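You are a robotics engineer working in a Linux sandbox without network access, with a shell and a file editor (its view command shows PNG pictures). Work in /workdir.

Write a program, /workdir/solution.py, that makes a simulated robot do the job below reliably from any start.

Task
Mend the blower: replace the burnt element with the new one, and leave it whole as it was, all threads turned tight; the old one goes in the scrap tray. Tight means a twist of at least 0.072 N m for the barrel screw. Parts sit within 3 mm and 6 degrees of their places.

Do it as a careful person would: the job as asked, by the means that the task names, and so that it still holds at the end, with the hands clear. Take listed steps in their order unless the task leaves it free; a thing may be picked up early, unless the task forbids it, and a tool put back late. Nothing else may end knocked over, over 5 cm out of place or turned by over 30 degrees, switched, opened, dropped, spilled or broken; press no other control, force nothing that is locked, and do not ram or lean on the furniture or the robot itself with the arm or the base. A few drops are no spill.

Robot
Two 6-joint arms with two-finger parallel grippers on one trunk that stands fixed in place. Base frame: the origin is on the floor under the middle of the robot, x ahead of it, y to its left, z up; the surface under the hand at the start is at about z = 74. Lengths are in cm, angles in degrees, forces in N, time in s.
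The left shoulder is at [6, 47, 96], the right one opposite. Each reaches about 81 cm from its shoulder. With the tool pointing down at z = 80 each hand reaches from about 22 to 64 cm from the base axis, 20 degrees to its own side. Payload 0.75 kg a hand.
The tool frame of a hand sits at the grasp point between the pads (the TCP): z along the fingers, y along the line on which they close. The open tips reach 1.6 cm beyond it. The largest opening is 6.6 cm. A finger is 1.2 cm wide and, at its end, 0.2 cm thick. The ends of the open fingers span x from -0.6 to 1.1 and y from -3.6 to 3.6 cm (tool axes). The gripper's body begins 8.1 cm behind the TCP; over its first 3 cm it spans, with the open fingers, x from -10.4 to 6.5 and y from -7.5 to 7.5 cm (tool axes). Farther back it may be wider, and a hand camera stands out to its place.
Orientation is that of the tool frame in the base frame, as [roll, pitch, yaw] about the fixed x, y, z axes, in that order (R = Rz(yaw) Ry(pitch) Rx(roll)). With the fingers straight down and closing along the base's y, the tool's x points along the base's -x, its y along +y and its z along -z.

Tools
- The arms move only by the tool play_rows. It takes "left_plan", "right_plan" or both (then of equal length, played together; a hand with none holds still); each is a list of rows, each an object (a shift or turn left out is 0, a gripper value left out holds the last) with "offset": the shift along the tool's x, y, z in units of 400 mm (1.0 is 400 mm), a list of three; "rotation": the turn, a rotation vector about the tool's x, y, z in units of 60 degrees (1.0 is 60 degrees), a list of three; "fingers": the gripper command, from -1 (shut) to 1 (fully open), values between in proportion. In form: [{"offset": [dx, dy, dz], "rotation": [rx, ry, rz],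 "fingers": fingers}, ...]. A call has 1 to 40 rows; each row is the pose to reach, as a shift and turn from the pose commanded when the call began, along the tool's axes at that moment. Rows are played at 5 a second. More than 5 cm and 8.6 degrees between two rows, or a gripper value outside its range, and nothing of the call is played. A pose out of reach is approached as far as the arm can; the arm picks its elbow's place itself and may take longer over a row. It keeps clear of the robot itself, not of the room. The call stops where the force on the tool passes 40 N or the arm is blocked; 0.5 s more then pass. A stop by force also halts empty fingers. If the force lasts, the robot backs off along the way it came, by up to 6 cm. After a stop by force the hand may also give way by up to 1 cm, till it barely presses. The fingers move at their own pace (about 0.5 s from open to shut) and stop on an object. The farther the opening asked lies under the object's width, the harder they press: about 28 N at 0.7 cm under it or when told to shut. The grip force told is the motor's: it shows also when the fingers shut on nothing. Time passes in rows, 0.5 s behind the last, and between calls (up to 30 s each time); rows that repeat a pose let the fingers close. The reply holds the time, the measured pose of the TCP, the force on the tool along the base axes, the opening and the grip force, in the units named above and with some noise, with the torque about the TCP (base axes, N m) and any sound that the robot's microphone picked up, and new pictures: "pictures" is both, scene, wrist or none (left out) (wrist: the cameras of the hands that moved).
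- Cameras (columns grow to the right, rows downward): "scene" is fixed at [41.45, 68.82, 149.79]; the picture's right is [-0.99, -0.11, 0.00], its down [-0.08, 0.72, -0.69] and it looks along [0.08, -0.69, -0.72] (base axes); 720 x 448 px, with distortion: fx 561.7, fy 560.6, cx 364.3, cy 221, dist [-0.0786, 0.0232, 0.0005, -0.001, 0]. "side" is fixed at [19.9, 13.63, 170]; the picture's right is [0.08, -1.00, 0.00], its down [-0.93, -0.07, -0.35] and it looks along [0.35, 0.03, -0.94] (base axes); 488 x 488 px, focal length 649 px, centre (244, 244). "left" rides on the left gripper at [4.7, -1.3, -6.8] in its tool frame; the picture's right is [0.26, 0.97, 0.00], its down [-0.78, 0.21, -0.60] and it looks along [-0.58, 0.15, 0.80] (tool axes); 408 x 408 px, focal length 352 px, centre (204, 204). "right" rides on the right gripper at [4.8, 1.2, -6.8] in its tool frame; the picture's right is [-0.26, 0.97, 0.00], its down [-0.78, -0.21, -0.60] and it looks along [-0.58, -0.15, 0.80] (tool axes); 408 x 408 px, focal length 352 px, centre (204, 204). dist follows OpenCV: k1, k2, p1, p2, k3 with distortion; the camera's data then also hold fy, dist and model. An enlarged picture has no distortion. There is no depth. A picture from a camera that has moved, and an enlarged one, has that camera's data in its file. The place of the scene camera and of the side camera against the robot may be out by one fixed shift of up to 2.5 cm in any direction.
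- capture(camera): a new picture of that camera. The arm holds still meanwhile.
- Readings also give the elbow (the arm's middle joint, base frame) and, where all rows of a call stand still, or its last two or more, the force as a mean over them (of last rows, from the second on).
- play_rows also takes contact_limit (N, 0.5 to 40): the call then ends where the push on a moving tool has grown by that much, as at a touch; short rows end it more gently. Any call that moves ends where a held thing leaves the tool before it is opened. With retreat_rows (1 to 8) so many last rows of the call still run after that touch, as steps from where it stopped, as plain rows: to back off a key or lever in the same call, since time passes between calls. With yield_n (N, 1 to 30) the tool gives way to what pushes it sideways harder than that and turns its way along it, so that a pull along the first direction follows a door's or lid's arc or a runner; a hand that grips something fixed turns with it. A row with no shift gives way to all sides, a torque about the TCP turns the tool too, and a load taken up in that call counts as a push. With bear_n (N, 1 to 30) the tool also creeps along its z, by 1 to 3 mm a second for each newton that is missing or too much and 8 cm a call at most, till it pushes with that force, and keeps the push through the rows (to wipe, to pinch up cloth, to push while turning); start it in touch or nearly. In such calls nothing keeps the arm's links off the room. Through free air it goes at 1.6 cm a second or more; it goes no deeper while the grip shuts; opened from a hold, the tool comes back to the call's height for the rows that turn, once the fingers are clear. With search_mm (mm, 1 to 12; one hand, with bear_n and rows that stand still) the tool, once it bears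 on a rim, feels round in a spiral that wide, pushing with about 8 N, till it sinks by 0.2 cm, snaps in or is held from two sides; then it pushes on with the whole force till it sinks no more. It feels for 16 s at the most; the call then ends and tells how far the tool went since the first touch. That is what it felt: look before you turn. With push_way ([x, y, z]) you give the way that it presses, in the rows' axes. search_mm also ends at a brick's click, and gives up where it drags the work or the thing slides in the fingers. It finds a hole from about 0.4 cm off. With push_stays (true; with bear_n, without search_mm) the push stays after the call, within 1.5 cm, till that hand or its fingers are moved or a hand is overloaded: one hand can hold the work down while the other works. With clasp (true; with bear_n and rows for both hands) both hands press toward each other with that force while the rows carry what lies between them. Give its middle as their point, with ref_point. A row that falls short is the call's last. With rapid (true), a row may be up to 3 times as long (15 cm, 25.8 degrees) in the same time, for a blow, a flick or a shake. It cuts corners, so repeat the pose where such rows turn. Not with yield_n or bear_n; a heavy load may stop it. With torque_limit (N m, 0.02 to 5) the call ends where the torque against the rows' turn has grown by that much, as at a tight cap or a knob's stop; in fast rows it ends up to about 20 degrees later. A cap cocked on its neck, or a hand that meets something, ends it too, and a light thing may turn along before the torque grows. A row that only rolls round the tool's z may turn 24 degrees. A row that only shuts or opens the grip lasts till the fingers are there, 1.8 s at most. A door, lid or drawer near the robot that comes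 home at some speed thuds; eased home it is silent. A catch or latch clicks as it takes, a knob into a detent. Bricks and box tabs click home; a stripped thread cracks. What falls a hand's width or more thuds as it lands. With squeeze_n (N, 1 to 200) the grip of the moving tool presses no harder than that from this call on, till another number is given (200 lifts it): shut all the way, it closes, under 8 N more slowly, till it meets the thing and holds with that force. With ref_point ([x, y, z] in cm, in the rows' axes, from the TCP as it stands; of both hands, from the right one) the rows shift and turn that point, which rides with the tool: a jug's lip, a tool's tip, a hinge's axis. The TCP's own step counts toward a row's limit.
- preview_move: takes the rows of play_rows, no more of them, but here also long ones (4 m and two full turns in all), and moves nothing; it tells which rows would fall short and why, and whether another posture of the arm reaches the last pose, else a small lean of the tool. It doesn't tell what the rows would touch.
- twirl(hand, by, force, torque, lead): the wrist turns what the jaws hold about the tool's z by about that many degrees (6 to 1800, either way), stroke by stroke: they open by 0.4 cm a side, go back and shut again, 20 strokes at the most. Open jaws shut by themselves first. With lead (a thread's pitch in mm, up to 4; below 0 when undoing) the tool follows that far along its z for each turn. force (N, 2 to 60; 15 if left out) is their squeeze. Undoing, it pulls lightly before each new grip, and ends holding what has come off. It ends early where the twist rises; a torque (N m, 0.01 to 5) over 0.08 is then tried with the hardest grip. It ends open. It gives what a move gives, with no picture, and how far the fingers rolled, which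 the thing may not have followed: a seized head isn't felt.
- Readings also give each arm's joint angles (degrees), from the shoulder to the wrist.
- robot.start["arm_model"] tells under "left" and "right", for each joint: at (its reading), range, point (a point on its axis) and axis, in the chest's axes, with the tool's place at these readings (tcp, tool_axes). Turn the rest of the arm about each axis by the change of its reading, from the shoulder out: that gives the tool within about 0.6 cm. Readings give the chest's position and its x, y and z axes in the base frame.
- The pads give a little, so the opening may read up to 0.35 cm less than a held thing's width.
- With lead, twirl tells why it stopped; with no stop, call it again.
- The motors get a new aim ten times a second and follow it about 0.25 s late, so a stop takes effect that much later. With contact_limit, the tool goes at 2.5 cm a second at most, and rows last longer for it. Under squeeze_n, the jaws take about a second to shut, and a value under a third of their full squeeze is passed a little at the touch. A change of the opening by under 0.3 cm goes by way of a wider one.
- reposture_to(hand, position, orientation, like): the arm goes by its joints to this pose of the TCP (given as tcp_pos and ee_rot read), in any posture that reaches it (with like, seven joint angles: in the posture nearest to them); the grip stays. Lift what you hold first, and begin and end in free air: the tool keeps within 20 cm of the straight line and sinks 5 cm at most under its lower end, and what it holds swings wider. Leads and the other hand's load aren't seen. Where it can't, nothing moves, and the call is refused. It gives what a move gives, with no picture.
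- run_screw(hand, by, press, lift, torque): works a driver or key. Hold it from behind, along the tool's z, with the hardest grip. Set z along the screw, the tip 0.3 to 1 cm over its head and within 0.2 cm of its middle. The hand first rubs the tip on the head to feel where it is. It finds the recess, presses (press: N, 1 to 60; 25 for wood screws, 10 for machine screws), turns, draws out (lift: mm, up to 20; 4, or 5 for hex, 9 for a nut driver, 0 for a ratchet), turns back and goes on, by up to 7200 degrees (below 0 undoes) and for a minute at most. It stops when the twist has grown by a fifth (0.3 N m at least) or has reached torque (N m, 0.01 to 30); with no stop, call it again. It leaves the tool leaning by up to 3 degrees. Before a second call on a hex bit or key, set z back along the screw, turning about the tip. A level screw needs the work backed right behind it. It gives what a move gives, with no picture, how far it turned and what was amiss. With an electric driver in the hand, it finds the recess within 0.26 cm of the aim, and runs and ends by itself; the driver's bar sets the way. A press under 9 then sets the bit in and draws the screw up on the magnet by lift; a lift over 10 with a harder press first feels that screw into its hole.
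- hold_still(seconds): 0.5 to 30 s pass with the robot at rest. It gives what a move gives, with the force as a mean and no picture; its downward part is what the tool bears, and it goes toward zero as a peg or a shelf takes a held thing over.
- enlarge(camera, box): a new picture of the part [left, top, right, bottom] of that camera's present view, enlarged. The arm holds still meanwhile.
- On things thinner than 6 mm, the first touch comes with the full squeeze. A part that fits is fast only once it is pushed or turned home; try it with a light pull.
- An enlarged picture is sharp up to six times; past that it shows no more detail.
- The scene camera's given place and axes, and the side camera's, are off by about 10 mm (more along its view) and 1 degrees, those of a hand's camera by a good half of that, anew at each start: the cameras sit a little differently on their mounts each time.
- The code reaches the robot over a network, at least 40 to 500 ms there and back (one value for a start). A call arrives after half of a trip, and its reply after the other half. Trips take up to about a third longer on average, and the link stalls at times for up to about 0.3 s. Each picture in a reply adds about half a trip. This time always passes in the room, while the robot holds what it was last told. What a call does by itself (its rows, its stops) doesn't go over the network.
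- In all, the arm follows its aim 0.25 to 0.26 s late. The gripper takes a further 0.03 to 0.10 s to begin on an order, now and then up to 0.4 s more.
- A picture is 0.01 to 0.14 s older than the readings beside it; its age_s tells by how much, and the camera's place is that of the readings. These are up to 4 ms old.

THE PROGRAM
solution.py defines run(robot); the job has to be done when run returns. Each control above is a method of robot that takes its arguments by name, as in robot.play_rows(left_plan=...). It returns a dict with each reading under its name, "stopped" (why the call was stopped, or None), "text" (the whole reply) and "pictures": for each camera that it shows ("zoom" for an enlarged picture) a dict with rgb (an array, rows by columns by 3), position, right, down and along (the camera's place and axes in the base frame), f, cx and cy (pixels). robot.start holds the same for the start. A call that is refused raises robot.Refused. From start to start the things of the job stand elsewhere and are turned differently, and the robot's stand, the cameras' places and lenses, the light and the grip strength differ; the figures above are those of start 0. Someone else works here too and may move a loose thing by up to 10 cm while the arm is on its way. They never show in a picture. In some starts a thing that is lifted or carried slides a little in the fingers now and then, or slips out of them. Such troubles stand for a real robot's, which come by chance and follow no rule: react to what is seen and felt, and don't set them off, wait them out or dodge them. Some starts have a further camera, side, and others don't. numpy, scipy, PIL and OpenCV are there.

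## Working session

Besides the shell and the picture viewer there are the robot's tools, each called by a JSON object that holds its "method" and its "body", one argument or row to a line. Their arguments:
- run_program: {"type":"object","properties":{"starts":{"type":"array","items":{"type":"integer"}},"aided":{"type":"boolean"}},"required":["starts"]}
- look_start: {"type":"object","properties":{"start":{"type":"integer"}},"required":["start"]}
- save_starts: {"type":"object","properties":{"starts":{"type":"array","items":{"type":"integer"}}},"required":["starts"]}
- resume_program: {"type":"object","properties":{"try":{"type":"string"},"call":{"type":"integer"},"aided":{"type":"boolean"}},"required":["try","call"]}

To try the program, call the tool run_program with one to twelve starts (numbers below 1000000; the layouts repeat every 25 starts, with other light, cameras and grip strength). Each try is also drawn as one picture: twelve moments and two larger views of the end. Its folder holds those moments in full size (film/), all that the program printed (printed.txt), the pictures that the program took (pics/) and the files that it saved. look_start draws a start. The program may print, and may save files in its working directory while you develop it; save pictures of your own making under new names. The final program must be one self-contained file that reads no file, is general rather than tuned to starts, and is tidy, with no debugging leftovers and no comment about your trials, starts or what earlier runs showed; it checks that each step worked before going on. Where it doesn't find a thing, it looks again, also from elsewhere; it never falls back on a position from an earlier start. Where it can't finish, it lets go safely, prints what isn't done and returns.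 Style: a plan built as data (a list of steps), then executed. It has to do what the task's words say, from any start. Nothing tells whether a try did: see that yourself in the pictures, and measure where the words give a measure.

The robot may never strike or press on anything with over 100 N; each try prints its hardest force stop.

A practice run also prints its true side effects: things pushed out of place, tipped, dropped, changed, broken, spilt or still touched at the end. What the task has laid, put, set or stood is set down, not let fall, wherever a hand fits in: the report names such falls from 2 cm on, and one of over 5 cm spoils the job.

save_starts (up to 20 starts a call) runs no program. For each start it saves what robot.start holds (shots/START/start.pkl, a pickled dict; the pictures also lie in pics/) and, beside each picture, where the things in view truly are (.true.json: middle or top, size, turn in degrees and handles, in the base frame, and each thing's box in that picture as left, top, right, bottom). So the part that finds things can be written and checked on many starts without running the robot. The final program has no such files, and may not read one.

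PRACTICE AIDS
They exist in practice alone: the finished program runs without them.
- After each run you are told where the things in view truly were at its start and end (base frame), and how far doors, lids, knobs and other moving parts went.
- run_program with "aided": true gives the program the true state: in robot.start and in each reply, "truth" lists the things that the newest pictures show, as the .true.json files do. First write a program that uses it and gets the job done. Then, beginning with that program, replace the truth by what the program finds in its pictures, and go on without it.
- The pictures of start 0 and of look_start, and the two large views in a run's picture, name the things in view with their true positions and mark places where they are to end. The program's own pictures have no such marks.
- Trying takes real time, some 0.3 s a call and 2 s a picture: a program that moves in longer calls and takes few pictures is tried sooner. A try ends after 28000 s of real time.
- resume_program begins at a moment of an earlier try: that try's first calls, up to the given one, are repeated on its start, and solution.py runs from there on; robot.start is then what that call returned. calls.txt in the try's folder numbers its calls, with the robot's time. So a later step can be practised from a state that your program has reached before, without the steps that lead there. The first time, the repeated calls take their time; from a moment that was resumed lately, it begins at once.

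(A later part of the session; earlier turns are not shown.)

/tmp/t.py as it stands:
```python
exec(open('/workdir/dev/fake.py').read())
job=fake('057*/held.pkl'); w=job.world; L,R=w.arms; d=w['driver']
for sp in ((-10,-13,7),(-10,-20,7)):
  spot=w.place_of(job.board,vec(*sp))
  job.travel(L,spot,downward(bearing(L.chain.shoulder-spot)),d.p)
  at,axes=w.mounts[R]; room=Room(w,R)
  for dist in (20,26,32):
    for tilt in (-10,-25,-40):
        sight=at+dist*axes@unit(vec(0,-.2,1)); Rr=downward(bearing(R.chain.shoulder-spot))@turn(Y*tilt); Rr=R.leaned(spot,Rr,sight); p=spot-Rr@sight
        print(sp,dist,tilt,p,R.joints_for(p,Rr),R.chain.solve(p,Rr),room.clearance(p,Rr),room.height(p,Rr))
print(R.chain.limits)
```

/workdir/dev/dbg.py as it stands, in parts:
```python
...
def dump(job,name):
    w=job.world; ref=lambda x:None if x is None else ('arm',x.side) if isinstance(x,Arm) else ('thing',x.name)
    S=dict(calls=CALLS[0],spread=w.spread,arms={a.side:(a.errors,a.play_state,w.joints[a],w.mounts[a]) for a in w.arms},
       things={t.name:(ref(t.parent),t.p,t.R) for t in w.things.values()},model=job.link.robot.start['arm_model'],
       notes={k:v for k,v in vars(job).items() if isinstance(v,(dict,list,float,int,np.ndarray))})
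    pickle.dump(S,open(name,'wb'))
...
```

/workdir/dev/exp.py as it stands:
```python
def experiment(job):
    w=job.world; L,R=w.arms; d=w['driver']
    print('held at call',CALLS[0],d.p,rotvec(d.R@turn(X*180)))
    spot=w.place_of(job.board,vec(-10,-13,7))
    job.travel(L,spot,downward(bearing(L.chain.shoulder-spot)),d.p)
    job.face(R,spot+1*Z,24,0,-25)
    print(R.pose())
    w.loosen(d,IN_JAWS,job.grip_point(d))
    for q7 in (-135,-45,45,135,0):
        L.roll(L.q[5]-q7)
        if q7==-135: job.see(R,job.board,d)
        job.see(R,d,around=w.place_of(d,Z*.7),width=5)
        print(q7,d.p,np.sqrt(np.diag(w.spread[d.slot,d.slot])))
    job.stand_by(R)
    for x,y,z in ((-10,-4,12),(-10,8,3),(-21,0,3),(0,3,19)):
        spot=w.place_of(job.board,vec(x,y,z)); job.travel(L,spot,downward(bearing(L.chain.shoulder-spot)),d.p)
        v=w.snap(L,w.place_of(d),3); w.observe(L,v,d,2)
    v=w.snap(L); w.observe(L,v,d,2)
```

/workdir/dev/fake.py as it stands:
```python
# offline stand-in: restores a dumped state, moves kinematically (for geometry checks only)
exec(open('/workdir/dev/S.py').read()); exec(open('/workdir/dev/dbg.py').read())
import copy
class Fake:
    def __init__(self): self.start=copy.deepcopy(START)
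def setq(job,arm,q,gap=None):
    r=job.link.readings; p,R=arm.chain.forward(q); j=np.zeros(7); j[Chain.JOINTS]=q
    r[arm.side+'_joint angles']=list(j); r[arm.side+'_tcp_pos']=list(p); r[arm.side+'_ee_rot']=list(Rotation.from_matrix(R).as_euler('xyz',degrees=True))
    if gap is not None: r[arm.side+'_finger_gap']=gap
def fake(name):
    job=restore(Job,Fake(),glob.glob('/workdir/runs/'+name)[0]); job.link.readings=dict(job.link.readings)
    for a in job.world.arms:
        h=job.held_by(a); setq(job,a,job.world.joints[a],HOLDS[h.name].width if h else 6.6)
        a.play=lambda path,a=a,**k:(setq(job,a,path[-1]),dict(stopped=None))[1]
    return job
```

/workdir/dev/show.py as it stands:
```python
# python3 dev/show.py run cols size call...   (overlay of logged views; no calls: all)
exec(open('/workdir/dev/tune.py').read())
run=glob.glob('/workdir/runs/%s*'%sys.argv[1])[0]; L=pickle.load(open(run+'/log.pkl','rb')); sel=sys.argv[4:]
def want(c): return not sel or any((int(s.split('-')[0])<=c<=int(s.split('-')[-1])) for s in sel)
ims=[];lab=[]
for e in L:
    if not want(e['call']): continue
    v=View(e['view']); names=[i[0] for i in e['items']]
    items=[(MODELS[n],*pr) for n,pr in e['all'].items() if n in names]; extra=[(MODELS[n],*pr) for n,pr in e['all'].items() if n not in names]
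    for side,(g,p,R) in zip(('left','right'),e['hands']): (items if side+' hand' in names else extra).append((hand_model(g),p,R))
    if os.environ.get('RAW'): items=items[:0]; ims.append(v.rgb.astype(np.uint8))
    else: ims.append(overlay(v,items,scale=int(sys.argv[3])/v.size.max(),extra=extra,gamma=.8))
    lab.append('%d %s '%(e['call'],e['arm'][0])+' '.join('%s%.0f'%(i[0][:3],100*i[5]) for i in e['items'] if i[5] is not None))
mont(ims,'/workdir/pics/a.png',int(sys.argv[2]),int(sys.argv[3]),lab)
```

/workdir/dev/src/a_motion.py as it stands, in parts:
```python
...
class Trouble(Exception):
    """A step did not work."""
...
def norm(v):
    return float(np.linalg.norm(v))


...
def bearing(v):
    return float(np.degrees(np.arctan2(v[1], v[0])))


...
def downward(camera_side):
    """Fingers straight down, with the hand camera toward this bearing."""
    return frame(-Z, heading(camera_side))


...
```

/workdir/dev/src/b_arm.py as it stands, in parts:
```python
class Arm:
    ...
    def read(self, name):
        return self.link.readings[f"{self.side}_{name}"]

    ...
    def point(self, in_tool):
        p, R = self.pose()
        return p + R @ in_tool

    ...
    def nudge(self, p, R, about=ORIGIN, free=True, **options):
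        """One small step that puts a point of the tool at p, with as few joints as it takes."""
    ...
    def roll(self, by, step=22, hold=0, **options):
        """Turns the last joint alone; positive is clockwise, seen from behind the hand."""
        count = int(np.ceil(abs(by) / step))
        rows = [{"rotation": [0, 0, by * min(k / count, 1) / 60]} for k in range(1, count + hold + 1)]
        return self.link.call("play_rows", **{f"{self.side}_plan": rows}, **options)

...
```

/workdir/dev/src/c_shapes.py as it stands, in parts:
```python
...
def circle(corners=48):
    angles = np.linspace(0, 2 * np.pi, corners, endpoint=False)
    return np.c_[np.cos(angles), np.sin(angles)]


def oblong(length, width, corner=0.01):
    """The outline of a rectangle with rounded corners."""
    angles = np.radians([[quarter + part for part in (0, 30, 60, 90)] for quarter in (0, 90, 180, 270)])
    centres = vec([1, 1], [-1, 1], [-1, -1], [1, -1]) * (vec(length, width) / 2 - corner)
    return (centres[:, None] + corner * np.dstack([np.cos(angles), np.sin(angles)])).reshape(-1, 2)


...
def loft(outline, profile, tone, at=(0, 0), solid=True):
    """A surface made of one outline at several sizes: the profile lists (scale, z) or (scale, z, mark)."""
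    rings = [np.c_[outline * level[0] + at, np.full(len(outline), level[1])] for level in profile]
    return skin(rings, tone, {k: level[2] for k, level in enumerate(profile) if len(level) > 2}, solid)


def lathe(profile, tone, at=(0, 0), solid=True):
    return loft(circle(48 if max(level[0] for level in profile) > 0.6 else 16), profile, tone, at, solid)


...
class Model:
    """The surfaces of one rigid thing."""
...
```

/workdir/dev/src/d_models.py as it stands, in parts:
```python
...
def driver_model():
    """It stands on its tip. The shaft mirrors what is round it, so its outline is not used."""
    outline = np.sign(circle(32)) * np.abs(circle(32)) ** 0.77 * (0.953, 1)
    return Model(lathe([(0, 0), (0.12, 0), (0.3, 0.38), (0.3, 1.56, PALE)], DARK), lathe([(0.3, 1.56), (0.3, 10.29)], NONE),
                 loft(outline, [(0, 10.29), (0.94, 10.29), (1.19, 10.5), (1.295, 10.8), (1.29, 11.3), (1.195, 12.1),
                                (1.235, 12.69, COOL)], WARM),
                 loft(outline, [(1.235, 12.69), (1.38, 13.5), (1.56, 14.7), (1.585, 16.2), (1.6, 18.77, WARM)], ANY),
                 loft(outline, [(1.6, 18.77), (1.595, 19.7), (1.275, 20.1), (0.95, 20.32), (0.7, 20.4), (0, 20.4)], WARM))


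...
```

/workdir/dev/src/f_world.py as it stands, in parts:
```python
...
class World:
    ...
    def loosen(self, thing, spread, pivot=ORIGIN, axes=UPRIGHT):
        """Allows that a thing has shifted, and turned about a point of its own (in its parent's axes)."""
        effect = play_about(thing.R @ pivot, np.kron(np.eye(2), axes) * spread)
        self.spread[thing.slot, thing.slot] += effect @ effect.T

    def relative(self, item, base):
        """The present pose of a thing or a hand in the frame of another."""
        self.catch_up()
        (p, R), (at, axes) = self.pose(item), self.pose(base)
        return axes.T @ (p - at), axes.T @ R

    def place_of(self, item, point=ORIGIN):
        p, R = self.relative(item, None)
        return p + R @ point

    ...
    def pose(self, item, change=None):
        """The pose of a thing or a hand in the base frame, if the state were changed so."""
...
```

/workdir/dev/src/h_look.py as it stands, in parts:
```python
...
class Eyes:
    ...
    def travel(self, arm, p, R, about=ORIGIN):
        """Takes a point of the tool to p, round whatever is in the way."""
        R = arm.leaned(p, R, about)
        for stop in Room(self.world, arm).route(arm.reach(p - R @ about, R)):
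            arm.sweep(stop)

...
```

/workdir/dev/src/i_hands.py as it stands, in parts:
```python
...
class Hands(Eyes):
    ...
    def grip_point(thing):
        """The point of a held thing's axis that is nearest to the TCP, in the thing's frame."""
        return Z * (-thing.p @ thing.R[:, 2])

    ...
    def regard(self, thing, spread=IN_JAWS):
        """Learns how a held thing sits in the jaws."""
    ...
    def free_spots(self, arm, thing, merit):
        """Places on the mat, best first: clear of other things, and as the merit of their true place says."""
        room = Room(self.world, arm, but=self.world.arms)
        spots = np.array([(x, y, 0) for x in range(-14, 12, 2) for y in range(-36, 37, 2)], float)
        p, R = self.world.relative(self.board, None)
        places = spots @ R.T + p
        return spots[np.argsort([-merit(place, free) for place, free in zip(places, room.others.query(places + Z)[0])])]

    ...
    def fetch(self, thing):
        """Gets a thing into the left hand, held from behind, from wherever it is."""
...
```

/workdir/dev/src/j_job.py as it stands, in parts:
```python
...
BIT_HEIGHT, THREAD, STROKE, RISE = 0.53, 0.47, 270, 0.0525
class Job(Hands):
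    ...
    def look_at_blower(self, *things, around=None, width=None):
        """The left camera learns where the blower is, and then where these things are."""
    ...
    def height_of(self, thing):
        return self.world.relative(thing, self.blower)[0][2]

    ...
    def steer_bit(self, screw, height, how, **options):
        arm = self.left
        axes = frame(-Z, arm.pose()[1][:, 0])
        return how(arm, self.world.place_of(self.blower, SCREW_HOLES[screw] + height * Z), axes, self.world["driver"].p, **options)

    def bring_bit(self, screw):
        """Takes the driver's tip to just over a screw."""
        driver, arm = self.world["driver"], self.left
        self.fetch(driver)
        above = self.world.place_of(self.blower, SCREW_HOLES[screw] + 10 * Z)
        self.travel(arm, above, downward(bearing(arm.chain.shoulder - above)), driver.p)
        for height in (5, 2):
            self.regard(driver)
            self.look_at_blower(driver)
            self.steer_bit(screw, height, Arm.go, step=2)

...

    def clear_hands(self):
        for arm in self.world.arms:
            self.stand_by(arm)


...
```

```bash
cd /workdir; sed -i 's/^for sp in/job.stand_by(R)\nfor sp in/' /tmp/t.py; python3 /tmp/t.py; sed -i 's/^    w=job.world; ref=/    w=job.world; w.catch_up(); ref=/' dev/dbg.py
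```

```text
(-10, -13, 7) 20 -10 [32.5   6.31 92.73] [64.12 47.59 42.1   0.6  79.03 -0.91] [63.63 47.26 41.93 -0.18 80.85  1.03] 0.024481089061123958 15.826635294101749
(-10, -13, 7) 20 -25 [31.33  4.05 90.98] [64.28 30.56 79.17  0.07 44.05 -0.38] [63.79 30.18 79.   -0.72 45.88  1.57] 0.09253331981558238 14.031221122367029
(-10, -13, 7) 20 -40 [30.41  2.28 88.63] [ 64.47  24.18 101.22  -2.61  13.44   2.37] [ 63.98  23.75 101.05  -3.43  15.28   4.35] 0.138381245316353 11.75712796581989
(-10, -13, 7) 26 -10 [30.35  3.6  97.64] [64.91 37.09 51.85  0.46 79.82 -0.12] [64.41 36.73 51.68 -0.32 81.63  1.82] 0.04301135181882201 20.734740166034044
(-10, -13, 7) 26 -25 [28.65  0.33 94.84] [65.27 19.76 89.07 -0.49 45.    0.89] [64.78 19.33 88.91 -1.27 46.83  2.83] 0.1580132738863971 17.895331626561344
(-10, -13, 7) 26 -40 [27.34 -2.2  91.19] [ 65.7   13.2  113.05  -5.93  12.74   6.54] [ 65.21  12.72 112.88  -6.75  14.58   8.52] 1.7658521890996868 14.313911357159924
(-10, -13, 7) 32 -10 [ 28.21   0.9  102.54] [65.8  28.67 56.87  0.31 83.25  0.76] [65.31 28.28 56.7  -0.47 85.07  2.7 ] 0.17218802579224513 25.642845037966325
(-10, -13, 7) 32 -25 [25.97 -3.4  98.71] [66.48  9.51 96.36 -1.1  48.04  2.32] [65.99  9.03 96.19 -1.88 49.87  4.27] 1.477652339554152 21.759442130755644
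(-10, -13, 7) 32 -40 [24.27 -6.68 93.74] [ 67.35   1.81 122.97  -9.06  14.43  10.77] [ 66.87   1.28 122.81  -9.88  16.27  12.75] 3.0 16.870694748499943
(-10, -20, 7) 20 -10 [32.18 -0.51 92.74] [61.19 31.39 71.16  0.56 66.23 -0.73] [60.69 31.   70.99 -0.22 68.05  1.21] 0.083495629108074 15.83590242904559
(-10, -20, 7) 20 -25 [30.89 -2.69 90.99] [61.4  19.65 97.23 -0.15 36.96  0.01] [60.91 19.2  97.06 -0.94 38.79  1.96] 0.061512297491663176 14.04048825731087
(-10, -20, 7) 20 -40 [29.87 -4.41 88.64] [ 61.64  15.01 116.44  -5.71   7.48   5.68] [ 61.16  14.53 116.28  -6.55   9.31   7.69] 0.11862042790869351 11.76639510076373
(-10, -20, 7) 26 -10 [29.89 -3.09 97.64] [62.08 22.58 76.08  0.4  70.15  0.19] [61.59 22.16 75.92 -0.38 71.97  2.13] 0.0419703334894872 20.74400730097787
(-10, -20, 7) 26 -25 [28.02 -6.27 94.85] [ 62.56   8.96 104.93  -0.83  40.01   1.55] [ 62.07   8.47 104.77  -1.62  41.84   3.49] 0.15807842313944848 17.904598761505184
(-10, -20, 7) 26 -40 [26.57 -8.72 91.2 ] [ 63.17   3.59 126.76 -10.26   8.8   11.3 ] [ 62.68   3.05 126.6  -11.1   10.64  13.31] 1.4872152234311165 14.323178492103764
(-10, -20, 7) 32 -10 [ 27.6   -5.67 102.55] [63.12 14.82 78.4   0.23 75.65  1.22] [62.63 14.36 78.23 -0.55 77.47  3.16] 0.16891402788465806 25.652112172910165
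(-10, -20, 7) 32 -25 [25.14 -9.85 98.71] [ 64.04  -1.5  110.42  -1.55  45.09   3.28] [ 63.55  -2.04 110.25  -2.34  46.92   5.23] 1.3524375384486562 21.768709265699485
(-10, -20, 7) 32 -40 [ 23.27 -13.03  93.75] [ 65.33  -8.83 135.31 -12.67  13.    15.13] [ 64.85  -9.43 135.15 -13.49  14.84  17.12] 3.0 16.879961883443784
[[-175.  175.]
 [-104.   70.]
 [   2.  178.]
 [-175.  175.]
 [-105.  126.]
 [-175.  175.]]
```

```bash
cd /workdir; sed -i 's/vec(-10,-13,7)/vec(-10,-16,3)/; s/job.face(R,spot+1\*Z,24,0,-25)/job.face(R,spot+1*Z,32,0,-38)/' dev/exp.py
```

```text
(no output)
```

{"method": "resume_program", "body": {
  "try": "057_start0",
  "call": 139,
  "aided": true
}}

```text
start 0: the program ran to its end; ended at 218 s after 24 calls; force stops 0; side effects: bl driver is still touched; picture: runs/059_start0/film.png
truly, at the start (base frame, cm): steel barrel middle [45.5, 24.0, 88.1], turned -90.0 degrees; heat guard middle [45.5, 24.0, 87.3], turned -90.0 degrees; new element middle [54.9, 2.4, 76.1], turned -71.0 degrees; nozzle middle [45.5, 24.0, 93.5], turned -90.0 degrees; scrap tray top [51.0, -6.0, 75.3], turned -90.0 degrees; cross screwdriver middle [34.0, 0.0, 76.4], turned 90.0 degrees; hand blower middle [49.2, 24.0, 79.8], turned -90.0 degrees; blower kit board middle [44.0, 24.0, 74.9], turned -90.0 degrees; scrap tray middle [51.0, -6.0, 76.3], turned -90.0 degrees
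truly, at the end (base frame, cm): ceramic diffuser middle [45.4, 24.0, 90.4], turned -90.0 degrees; steel barrel middle [45.4, 24.0, 88.1], turned -90.0 degrees; new element middle [54.9, 2.4, 76.1], turned -71.0 degrees; barrel screw middle [45.5, 27.1, 84.4], turned -90.0 degrees; barrel screw middle [45.4, 20.9, 84.4], turned -90.0 degrees; scrap tray top [51.0, -6.0, 75.3], turned -90.0 degrees; cross screwdriver middle [46.0, 26.8, 104.0], turned -24.0 degrees; hand blower middle [49.2, 24.0, 79.8], turned -90.0 degrees; blower kit board middle [44.0, 24.0, 74.9], turned -90.0 degrees; scrap tray middle [51.0, -6.0, 76.3], turned -90.0 degrees; blower leaflet middle [80.6, 15.7, 87.3], turned -108.0 degrees
held at call 139 [-0.08 -0.05 12.92] [ -0.41  -0.35 173.15]
(array([24.14, -9.  , 91.19]), array([[-0.38, -0.88,  0.3 ],
       [-0.69,  0.48,  0.54],
       [-0.62, -0.  , -0.79]]))
      obs 143 r board 0.90 d [ 0.24 -0.15  0.35] [-0.08 -0.23 -0.36]
      obs 143 r driver 0.85 d [-0.52  0.14 -0.15] [ 0.24  1.27 -0.06]
      obs 144 r driver 0.59 d [ 0.18  0.1  -0.03] [ 0.34 -0.57 -0.11]
-135 [ 0.22  0.07 13.01] [0.09 0.08 0.07 0.37 0.3  1.02]
      obs 146 r driver 0.65 d [ 0.06 -0.07 -0.04] [-0.26  0.05 -0.13]
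-45 [ 0.21  0.   13.02] [0.03 0.05 0.07 0.25 0.22 1.01]
      obs 148 r driver 0.63 d [ 0.06 -0.05  0.02] [-0.13 -0.04 -0.17]
45 [ 0.19 -0.03 13.01] [0.03 0.03 0.07 0.19 0.2  1.  ]
      obs 150 r driver 0.62 d [ 0.   -0.02  0.  ] [-0.01 -0.01 -0.11]
135 [ 0.19 -0.04 13.01] [0.02 0.03 0.07 0.18 0.2  0.99]
      obs 152 r driver 0.91 d [ 0.05  0.02 -0.01] [ 0.06 -0.15  0.03]
0 [ 0.18 -0.03 13.01] [0.02 0.02 0.07 0.17 0.17 0.96]
      obs 155 l driver 0.59 d [0. 0. 0.] [0. 0. 0.]
      obs 157 l driver 0.62 d [0. 0. 0.] [0. 0. 0.]
      obs 159 l driver 0.45 d [0. 0. 0.] [0. 0. 0.]
      obs 162 l driver 0.60 d [0. 0. 0.] [0. 0. 0.]
      obs 163 l driver 0.68 d [0. 0. 0.] [0. 0. 0.]
END call 163 real 33 t 217.5
```

```bash
cd /workdir; python3 dev/show.py 059 4 380; cp pics/a.png pics/b.png; RAW=1 python3 dev/show.py 059 4 380
```

```text
(no output)
```

View /workdir/pics/a.png

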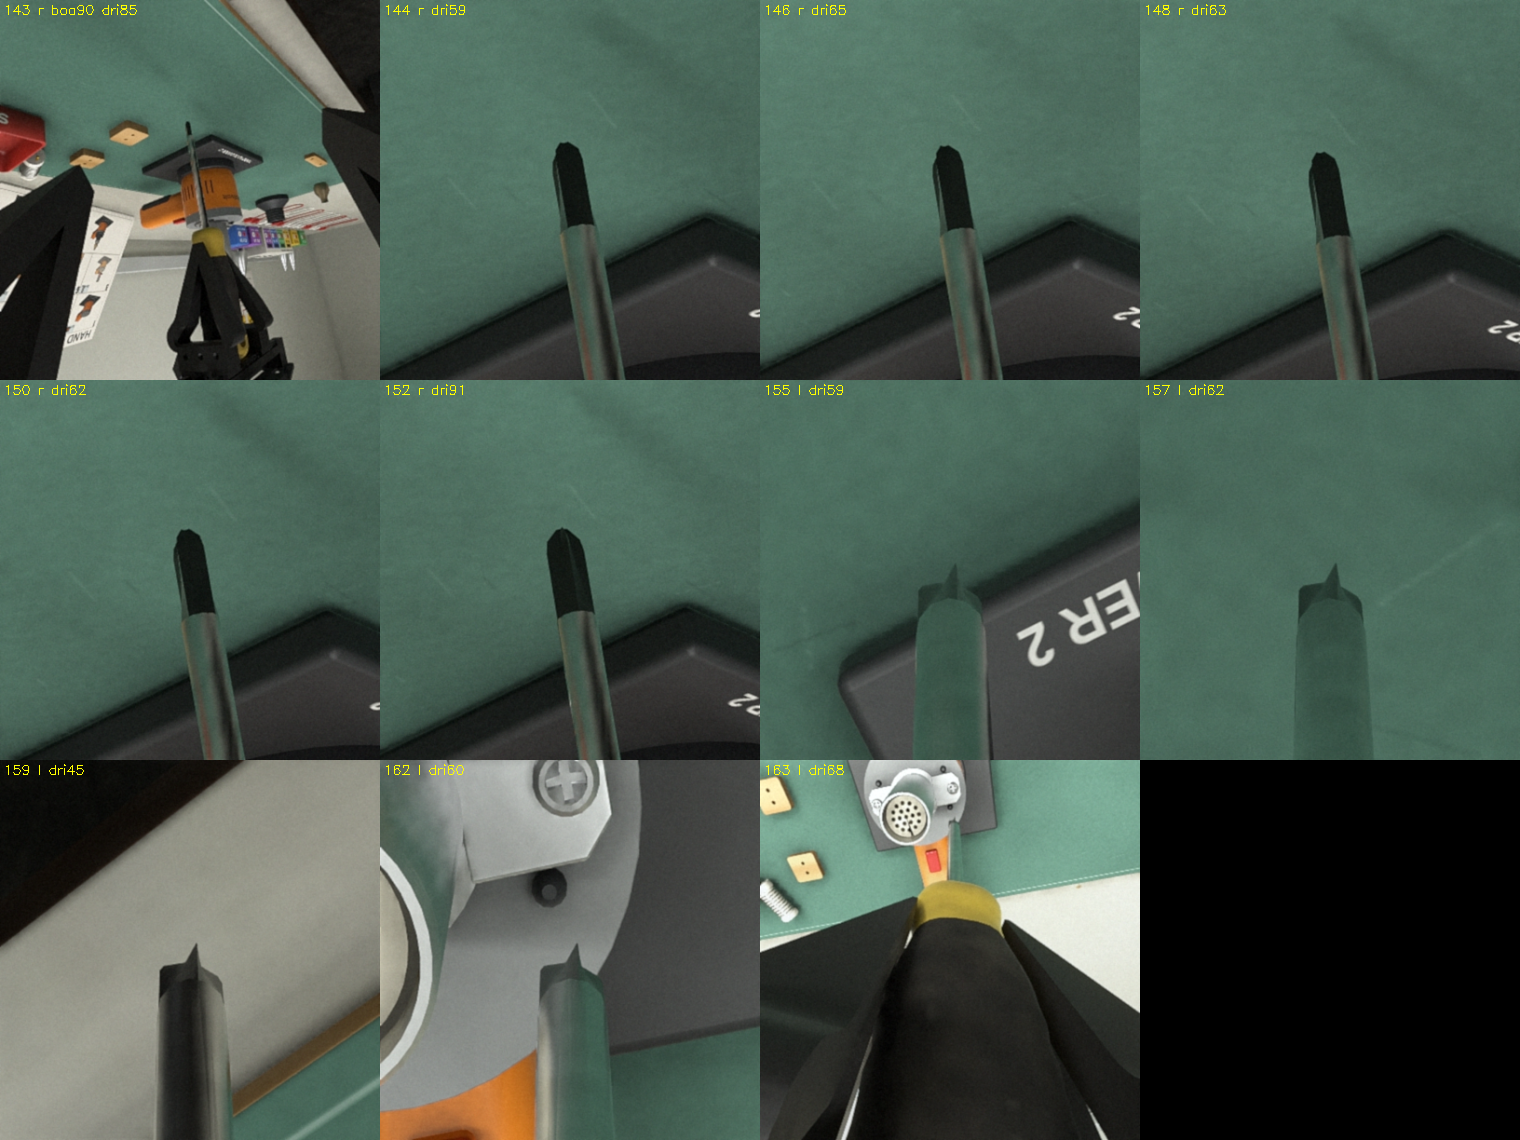

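View /workdir/pics/b.png

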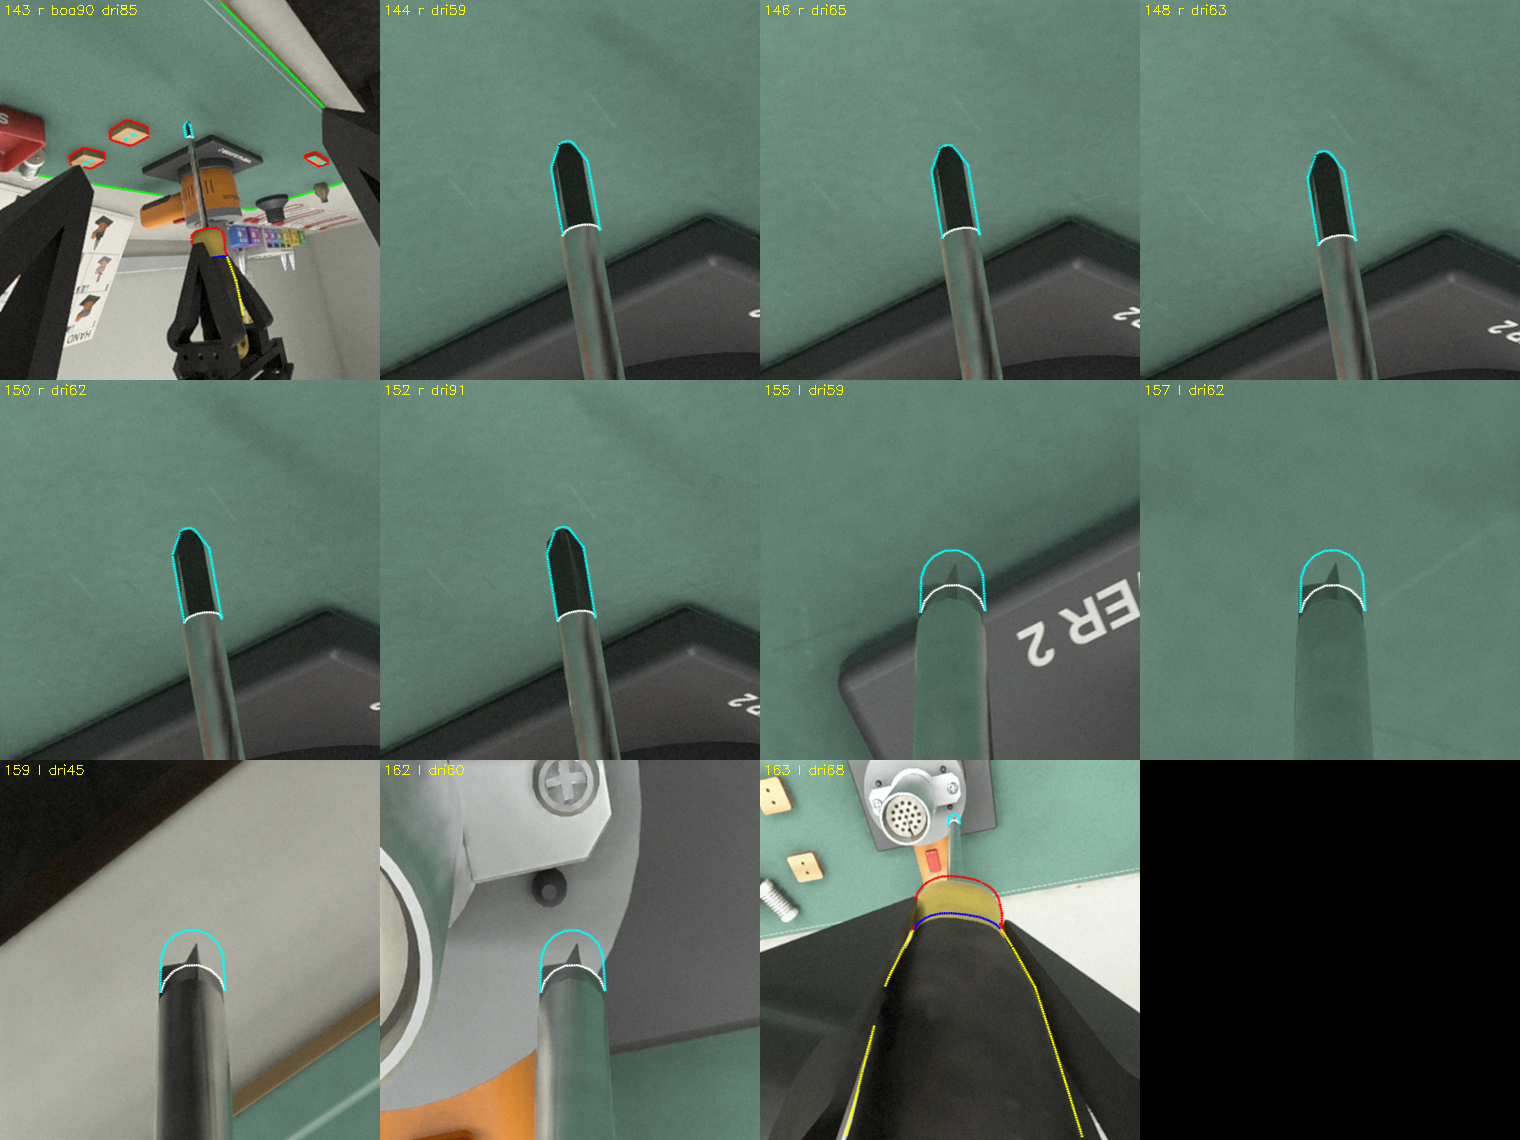

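```bash
cd /workdir; python3 - <<'E'
import re
f='dev/src/d_models.py'; s=open(f).read()
s=s.replace("""    return Model(lathe([(0, 0), (0.12, 0), (0.3, 0.38), (0.3, 1.56, PALE)], DARK), lathe([(0.3, 1.56), (0.3, 10.29)], NONE),
""","""    fins = [loft(oblong(*size), [(0, 0), (0.4, 0), (1, 0.34), (1, 1.56)], DARK) for size in ((0.56, 0.06), (0.06, 0.56))]
    return Model(*fins, lathe([(0, 1.56), (0.295, 1.56), (0.295, 10.29)], NONE),
""")
open(f,'w').write(s)
E
python3 dev/refit.py 059 driver 4 380 144-163
```

```text
144 0.94 121 [-0.02  0.04 -0.04] [ 0.3   0.4  -1.26]
146 0.95 120 [ 0.04  0.02 -0.03] [ 0.52 -0.3  -1.32]
148 0.94 121 [ 0.02 -0.04 -0.03] [-0.36 -0.57 -1.36]
150 0.95 121 [-0.04 -0.02 -0.03] [-0.39  0.23 -1.39]
152 0.74 127 [ 0.02 -0.05  0.  ] [0.05 0.04 0.14]
155 0.68 79 [ 0.11 -0.02  0.07] [ 0.07 -0.18 -0.47]
157 0.77 79 [ 0.11 -0.01  0.08] [ 0.25 -0.15 -0.32]
159 0.80 79 [ 0.11 -0.01  0.08] [ 0.26 -0.15 -0.31]
162 0.67 78 [ 0.11 -0.    0.06] [ 0.39 -0.1  -0.26]
163 0.78 129 [ 0.18  0.   -0.04] [-0.04 -0.11 -0.73]
```

View /workdir/pics/a.png

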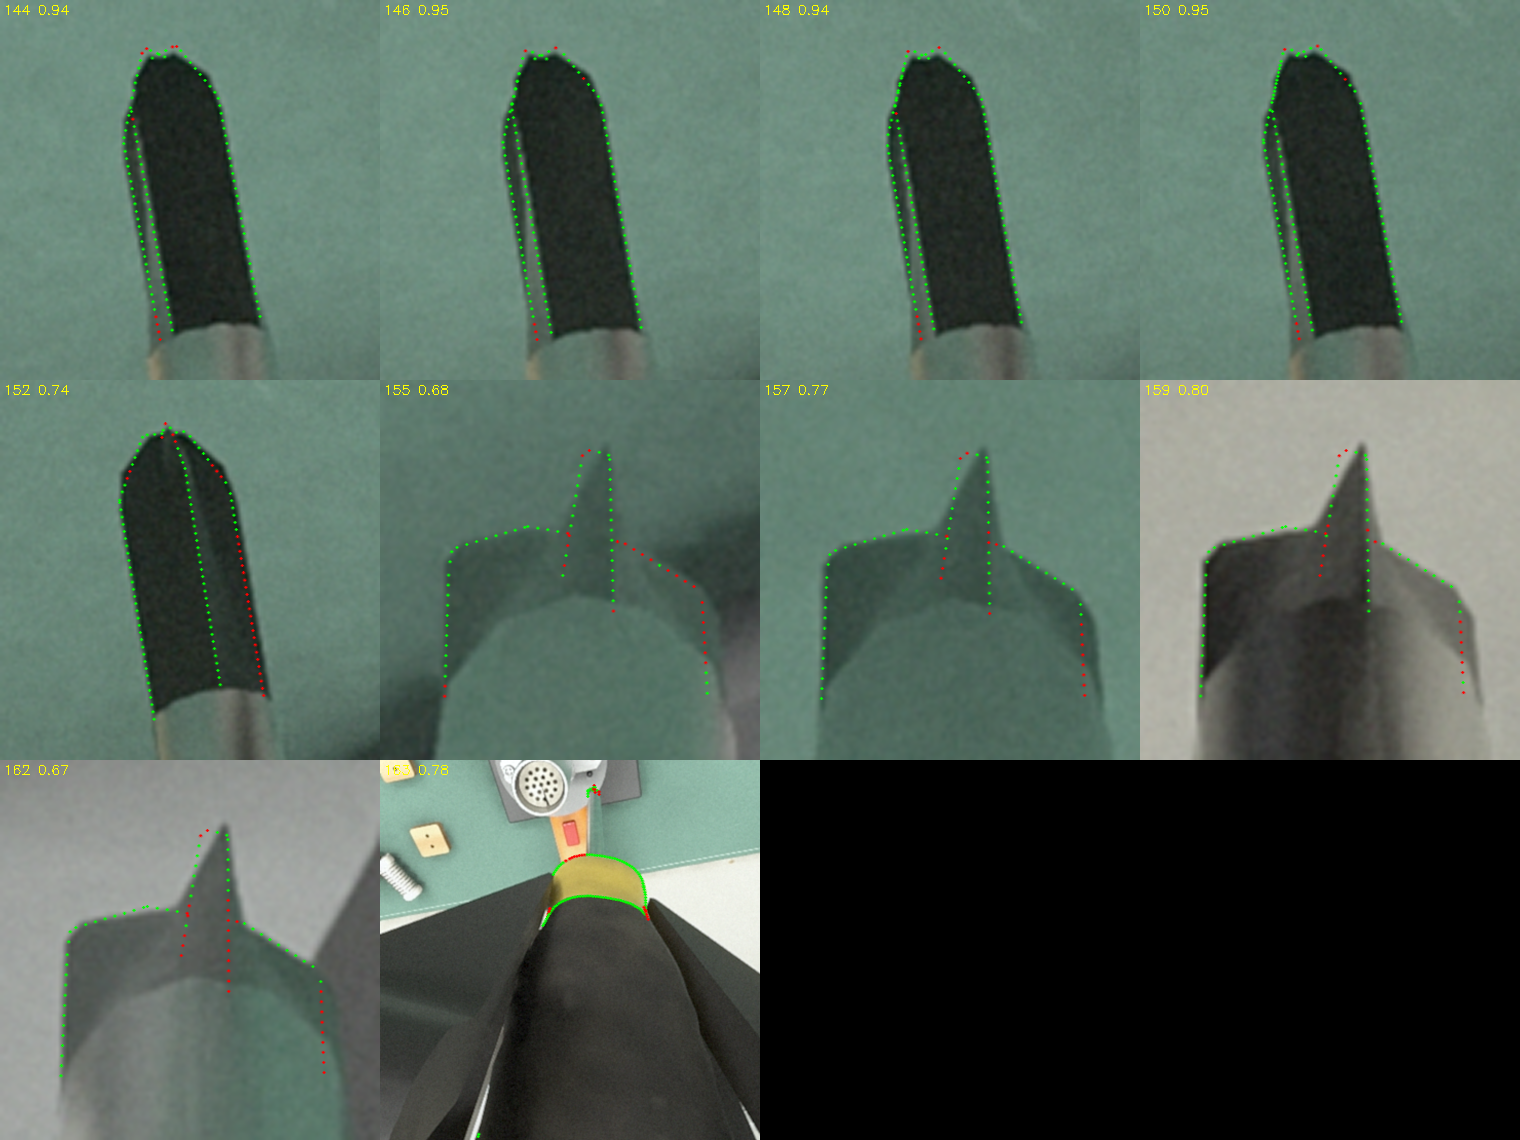

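```bash
cd /workdir; python3 - <<'E'
f='dev/src/d_models.py'; s=open(f).read()
s=s.replace("""    fins = [loft(oblong(*size), [(0, 0), (0.4, 0), (1, 0.34), (1, 1.56)], DARK) for size in ((0.56, 0.06), (0.06, 0.56))]
""","""    fins = [loft(circle(4) * size, [(0, 0), (0.3, 0.03), (0.82, 0.22), (1, 0.45), (1, 1.56)], DARK)
            for size in ((0.3, 0.065), (0.065, 0.3))]
""")
open(f,'w').write(s)
E
python3 dev/refit.py 059 driver 5 300 144-163; grep -l -i "catch\|lock" runs/*/printed.txt | head; ls runs | tr '\n' ' '
```

```text
144 0.97 115 [-0.    0.05 -0.04] [-0.02  0.16 -1.72]
146 0.96 113 [ 0.06  0.   -0.04] [ 0.22 -0.04 -1.74]
148 0.97 115 [ 0.01 -0.06 -0.03] [-0.11 -0.4  -1.64]
150 0.97 117 [-0.06 -0.01 -0.03] [-0.17 -0.06 -1.59]
152 0.76 156 [ 0.01 -0.03 -0.04] [ 0.13 -0.17  0.02]
155 0.69 75 [ 0.09 -0.01  0.08] [-0.45 -0.34 -0.41]
157 0.95 74 [ 0.09 -0.01  0.08] [ 0.02 -0.18 -0.3 ]
159 0.99 73 [ 0.09 -0.    0.08] [-0.33 -0.27 -0.58]
162 0.78 73 [0.1  0.   0.04] [-0.05 -0.1  -0.34]
163 0.80 128 [ 0.15  0.02 -0.06] [ 0.04  0.05 -0.71]
runs/028_start0/printed.txt
runs/028_start1/printed.txt
runs/028_start13/printed.txt
003_start0 004_start6 005_start0 006_start0 007_start0 008_start0 009_start0 009_start1 009_start2 009_start3 010_start0 011_start0 012_start0 012_start1 012_start10 012_start11 012_start2 012_start3 012_start4 012_start5 012_start6 012_start7 012_start8 012_start9 013_start0 014_start0 015_start0 016_start0 017_start0 018_start0 019_start0 020_start0 021_start1 021_start4 022_start0 023_start0 023_start4 024_start4 024_start5 024_start7 025_start4 026_start1 026_start13 026_start2 027_start4 027_start5 027_start7 028_start0 028_start1 028_start13 029_start0 029_start13 030_start0 031_start0 032_start0 033_start0 034_start0 035_start0 036_start0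 037_start0 038_start0 039_start0 040_start0 041_start0 042_start0 043_start0 044_start0 045_start0 046_start0 047_start0 048_start0 049_start0 050_start0 051_start0 052_start0 053_start0 054_start0 055_start0 056_start0 057_start0 058_start0 059_start0 
```

View /workdir/pics/a.png

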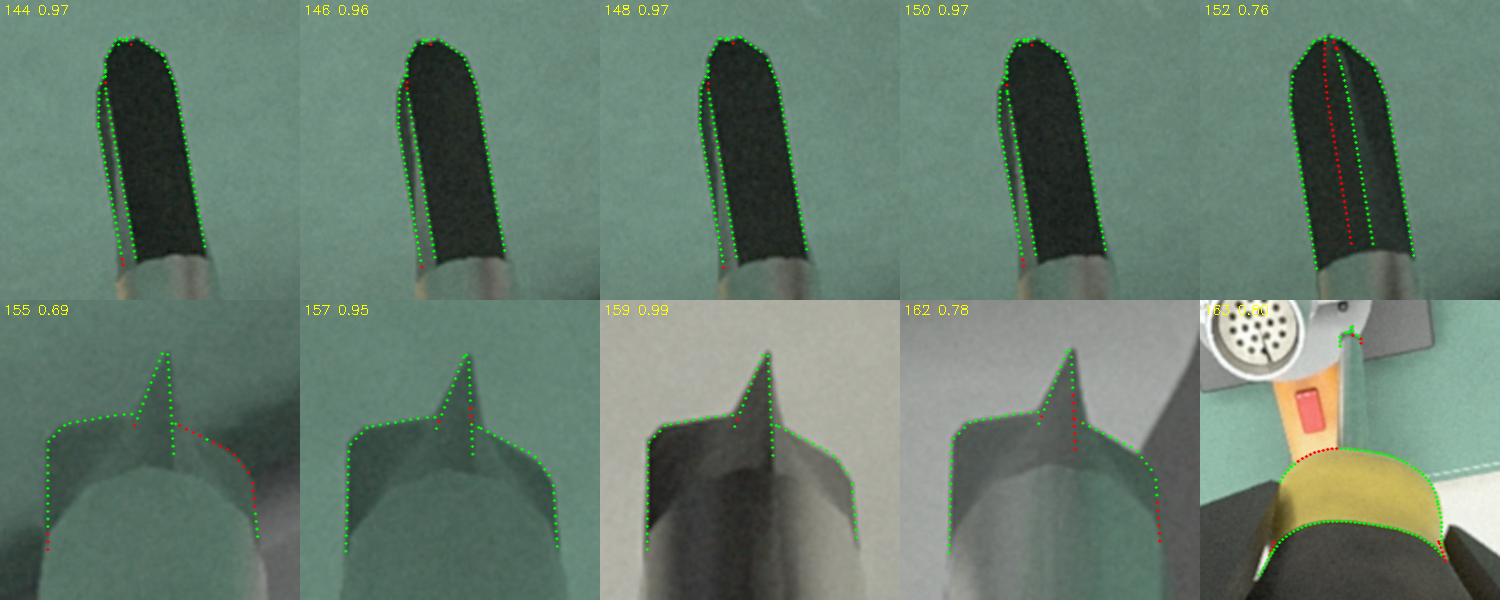

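```bash
cd /workdir; python3 - <<'E'
f='dev/src/j_job.py'; s=open(f).read()
a=s.index("    def bring_bit"); b=s.index("    def clear_hands")
s=s[:a]+'''    def sight_tip(self):
        """Learns just where the driver's tip is, with the plain mat behind it."""
        driver, arm = self.world["driver"], self.left
        spot = self.free_spots(arm, driver, lambda place, free: min(free, 8) - 0.05 * norm(place - arm.chain.shoulder))[0]
        above = self.world.place_of(self.board, spot + 8 * Z)
        self.travel(arm, above, downward(bearing(arm.chain.shoulder - above)), driver.p)
        self.regard(driver, IN_JAWS * (1, 1, 1, 1, 1, 6))
        for play in (IN_JAWS / 2, 2 * IN_JAWS):
            self.world.loosen(driver, play, self.grip_point(driver))
            if self.see(arm, driver, around=self.world.place_of(driver), width=4.5) > 0.65:
                return
        raise Trouble("the driver's tip does not show")

    def bring_bit(self, screw):
        """Takes the driver's tip to just over a screw."""
        driver, arm = self.world["driver"], self.left
        self.fetch(driver)
        self.sight_tip()
        above = self.world.place_of(self.blower, SCREW_HOLES[screw] + 10 * Z)
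        self.travel(arm, above, downward(bearing(arm.chain.shoulder - above)), driver.p)
        for height in (5, 2):
            self.look_at_blower()
            self.steer_bit(screw, height, Arm.go, step=2)

    def stroke(self, screw, way, seat, press, limit):
        """One swing of the wrist with the bit in a screw. Returns how far it went and the bit's height."""
        arm, driver = self.left, self.world["driver"]
        arm.roll(arm.q[5] - way * STROKE / 2)
        self.steer_bit(screw, seat + 0.65, Arm.settle)
        self.world.loosen(driver, IN_JAWS / 8, self.grip_point(driver))
        found = self.look_at_blower(driver, around=self.world.place_of(driver), width=7)
        self.steer_bit(screw, seat + 0.6, Arm.settle, within=0.07)
        self.steer_bit(screw, seat + 0.2, Arm.nudge)
        self.steer_bit(screw, seat - press, Arm.nudge, free=False)
        before = arm.q[5]
        print("   before", self.world.relative(driver, self.blower)[0], end="")
        arm.roll(way * STROKE, torque_limit=limit)
        turned, height = abs(arm.q[5] - before), self.height_of(driver)
        print("   stroke", screw, way, round(turned), self.world.relative(driver, self.blower)[0], arm.read("tcp_pos")[2], "tip %.2f" % found, driver.p, arm.read("moment")[2], [t["centre"][2] for t in self.link.readings.get("truth", []) if "screw" in t["name"] and "barrel" in t["name"]])
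        arm.nudge(arm.point(driver.p) + 0.8 * Z, arm.pose()[1], driver.p)
        if self.height_of(driver) < height + 0.55:
            self.steer_bit(screw, height + 0.8, Arm.nudge)
        return turned, height

    def undo(self, screw):
        self.bring_bit(screw)
        seat = BIT_HEIGHT
        for count in range(12):
            turned, seat = self.stroke(screw, -1, seat, 0.45 if count < 2 else 0.15, 0.35)
        self.steer_bit(screw, 10, Arm.move)

    def tighten(self, screw):
        self.bring_bit(screw)
        seat = BIT_HEIGHT + THREAD
        for count in range(16):
            turned, seat = self.stroke(screw, 1, seat, 0.4, 0.18)
            if turned < 60:
                break
        self.steer_bit(screw, 10, Arm.move)

'''+s[b:]
open(f,'w').write(s)
E
echo '{"verb":1,"run":"057","step":3,"end":7,"state":"held","set":{"WELL_SEEN":0.35}}' > dev/cfg.json
```

```text
(no output)
```

{"method": "resume_program", "body": {
  "try": "057_start0",
  "call": 139,
  "aided": true
}}

```text
start 0: the program crashed; ended at 564 s after 313 calls; force stops 0; side effects: bl driver is still touched; picture: runs/060_start0/film.png
truly, at the start (base frame, cm): steel barrel middle [45.5, 24.0, 88.1], turned -90.0 degrees; heat guard middle [45.5, 24.0, 87.3], turned -90.0 degrees; new element middle [54.9, 2.4, 76.1], turned -71.0 degrees; nozzle middle [45.5, 24.0, 93.5], turned -90.0 degrees; scrap tray top [51.0, -6.0, 75.3], turned -90.0 degrees; cross screwdriver middle [34.0, 0.0, 76.4], turned 90.0 degrees; hand blower middle [49.2, 24.0, 79.8], turned -90.0 degrees; blower kit board middle [44.0, 24.0, 74.9], turned -90.0 degrees; scrap tray middle [51.0, -6.0, 76.3], turned -90.0 degrees
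truly, at the end (base frame, cm): ceramic diffuser middle [45.5, 24.0, 90.4], turned -90.0 degrees; steel barrel middle [45.5, 24.0, 88.1], turned -90.0 degrees; new element middle [54.9, 2.4, 76.1], turned -71.0 degrees; barrel screw middle [45.5, 27.1, 84.9], turned 106.0 degrees; barrel screw middle [45.5, 20.9, 84.9], turned -165.0 degrees; burnt element middle [45.5, 24.0, 86.6], turned -90.0 degrees; scrap tray top [51.0, -6.0, 75.3], turned -90.0 degrees; cross screwdriver middle [32.4, 21.8, 90.3], turned -59.0 degrees; hand blower middle [49.3, 23.9, 79.8], turned -90.0 degrees; blower kit board middle [44.0, 24.0, 74.9], turned -90.0 degrees; scrap tray middle [51.0, -6.0, 76.3], turned -90.0 degrees
 [84.9, 84.4]
   before [-0.01  3.03  1.17]   stroke 0 -1 270 [0.13 3.17 1.15] 98.38 tip 0.94 [-0.06 -0.01 12.87] -0.04 [84.9, 84.4]
   before [0.03 3.06 1.14]   stroke 0 -1 270 [0.11 3.12 1.15] 98.39 tip 0.87 [-0.06 -0.01 12.87] 0.01 [84.9, 84.4]
STEP 4 undo [1] call 290 t 365.3 real 225
   before [ 0.09 -3.12  0.78]   stroke 1 -1 270 [ 0.12 -3.    0.72] 97.96 tip 0.91 [-0.08 -0.01 12.88] -0.03 [84.9, 84.4]
   before [ 0.05 -3.13  0.75]   stroke 1 -1 269 [ 0.14 -3.04  0.8 ] 98.01 tip 0.90 [-0.05 -0.02 12.88] 0.01 [84.9, 84.5]
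   before [ 0.04 -3.09  0.8 ]   stroke 1 -1 270 [ 0.13 -3.01  0.84] 98.06 tip 0.96 [-0.05 -0.02 12.87] 0.01 [84.9, 84.6]
   before [ 0.06 -3.13  0.88]   stroke 1 -1 269 [ 0.12 -3.06  0.93] 98.14 tip 0.89 [-0.05 -0.02 12.87] -0.01 [84.9, 84.6]
   before [ 0.05 -3.13  0.93]   stroke 1 -1 269 [ 0.13 -3.05  0.97] 98.19 tip 0.87 [-0.06 -0.01 12.87] -0.01 [84.9, 84.7]
   before [ 0.07 -3.12  0.96]   stroke 1 -1 270 [ 0.12 -3.02  1.04] 98.26 tip 0.93 [-0.05 -0.01 12.87] -0.01 [84.9, 84.7]
   before [ 0.04 -3.14  1.05]   stroke 1 -1 270 [ 0.1  -3.04  1.11] 98.32 tip 0.93 [-0.05 -0.01 12.87] -0.02 [84.9, 84.8]
   before [ 0.07 -3.17  1.12]   stroke 1 -1 270 [ 0.1  -3.07  1.18] 98.38 tip 0.93 [-0.07 -0.01 12.87] 0.01 [84.9, 84.9]
   before [ 0.03 -3.12  1.2 ]   stroke 1 -1 270 [ 0.14 -3.05  1.22] 98.4 tip 0.93 [-0.06 -0.01 12.86] 0.02 [84.9, 84.9]
   before [-0.03 -3.14  1.18]   stroke 1 -1 270 [ 0.14 -3.08  1.17] 98.37 tip 0.92 [-0.07 -0.01 12.86] -0.01 [84.9, 84.9]
   before [ 0.03 -3.12  1.21]   stroke 1 -1 270 [ 0.19 -3.06  1.21] 98.4 tip 0.94 [-0.07 -0.01 12.85] -0.03 [84.9, 84.9]
   before [-0.02 -3.17  1.22]   stroke 1 -1 270 [ 0.16 -3.07  1.21] 98.39 tip 0.94 [-0.07 -0.01 12.85] 0.0 [84.9, 84.9]
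STEP 5 put_back ['driver'] call 434 t 538.4 real 430
END call 452 real 470 t 564.1
Traceback (most recent call last):
  File "<string>", line 15, in run
  File "/workdir/dev/src/j_job.py", line 126, in put_back
    self.hand_over(thing)
    ~~~~~~~~~~~~~~^^^^^^^
  File "/workdir/dev/src/i_hands.py", line 272, in hand_over
    self.shut(taker, thing)
    ~~~~~~~~~^^^^^^^^^^^^^^
  File "/workdir/dev/src/i_hands.py", line 63, in shut
    raise Trouble(f"the jaws missed the {thing.name}")
<run_path>.Trouble: the jaws missed the driver
```

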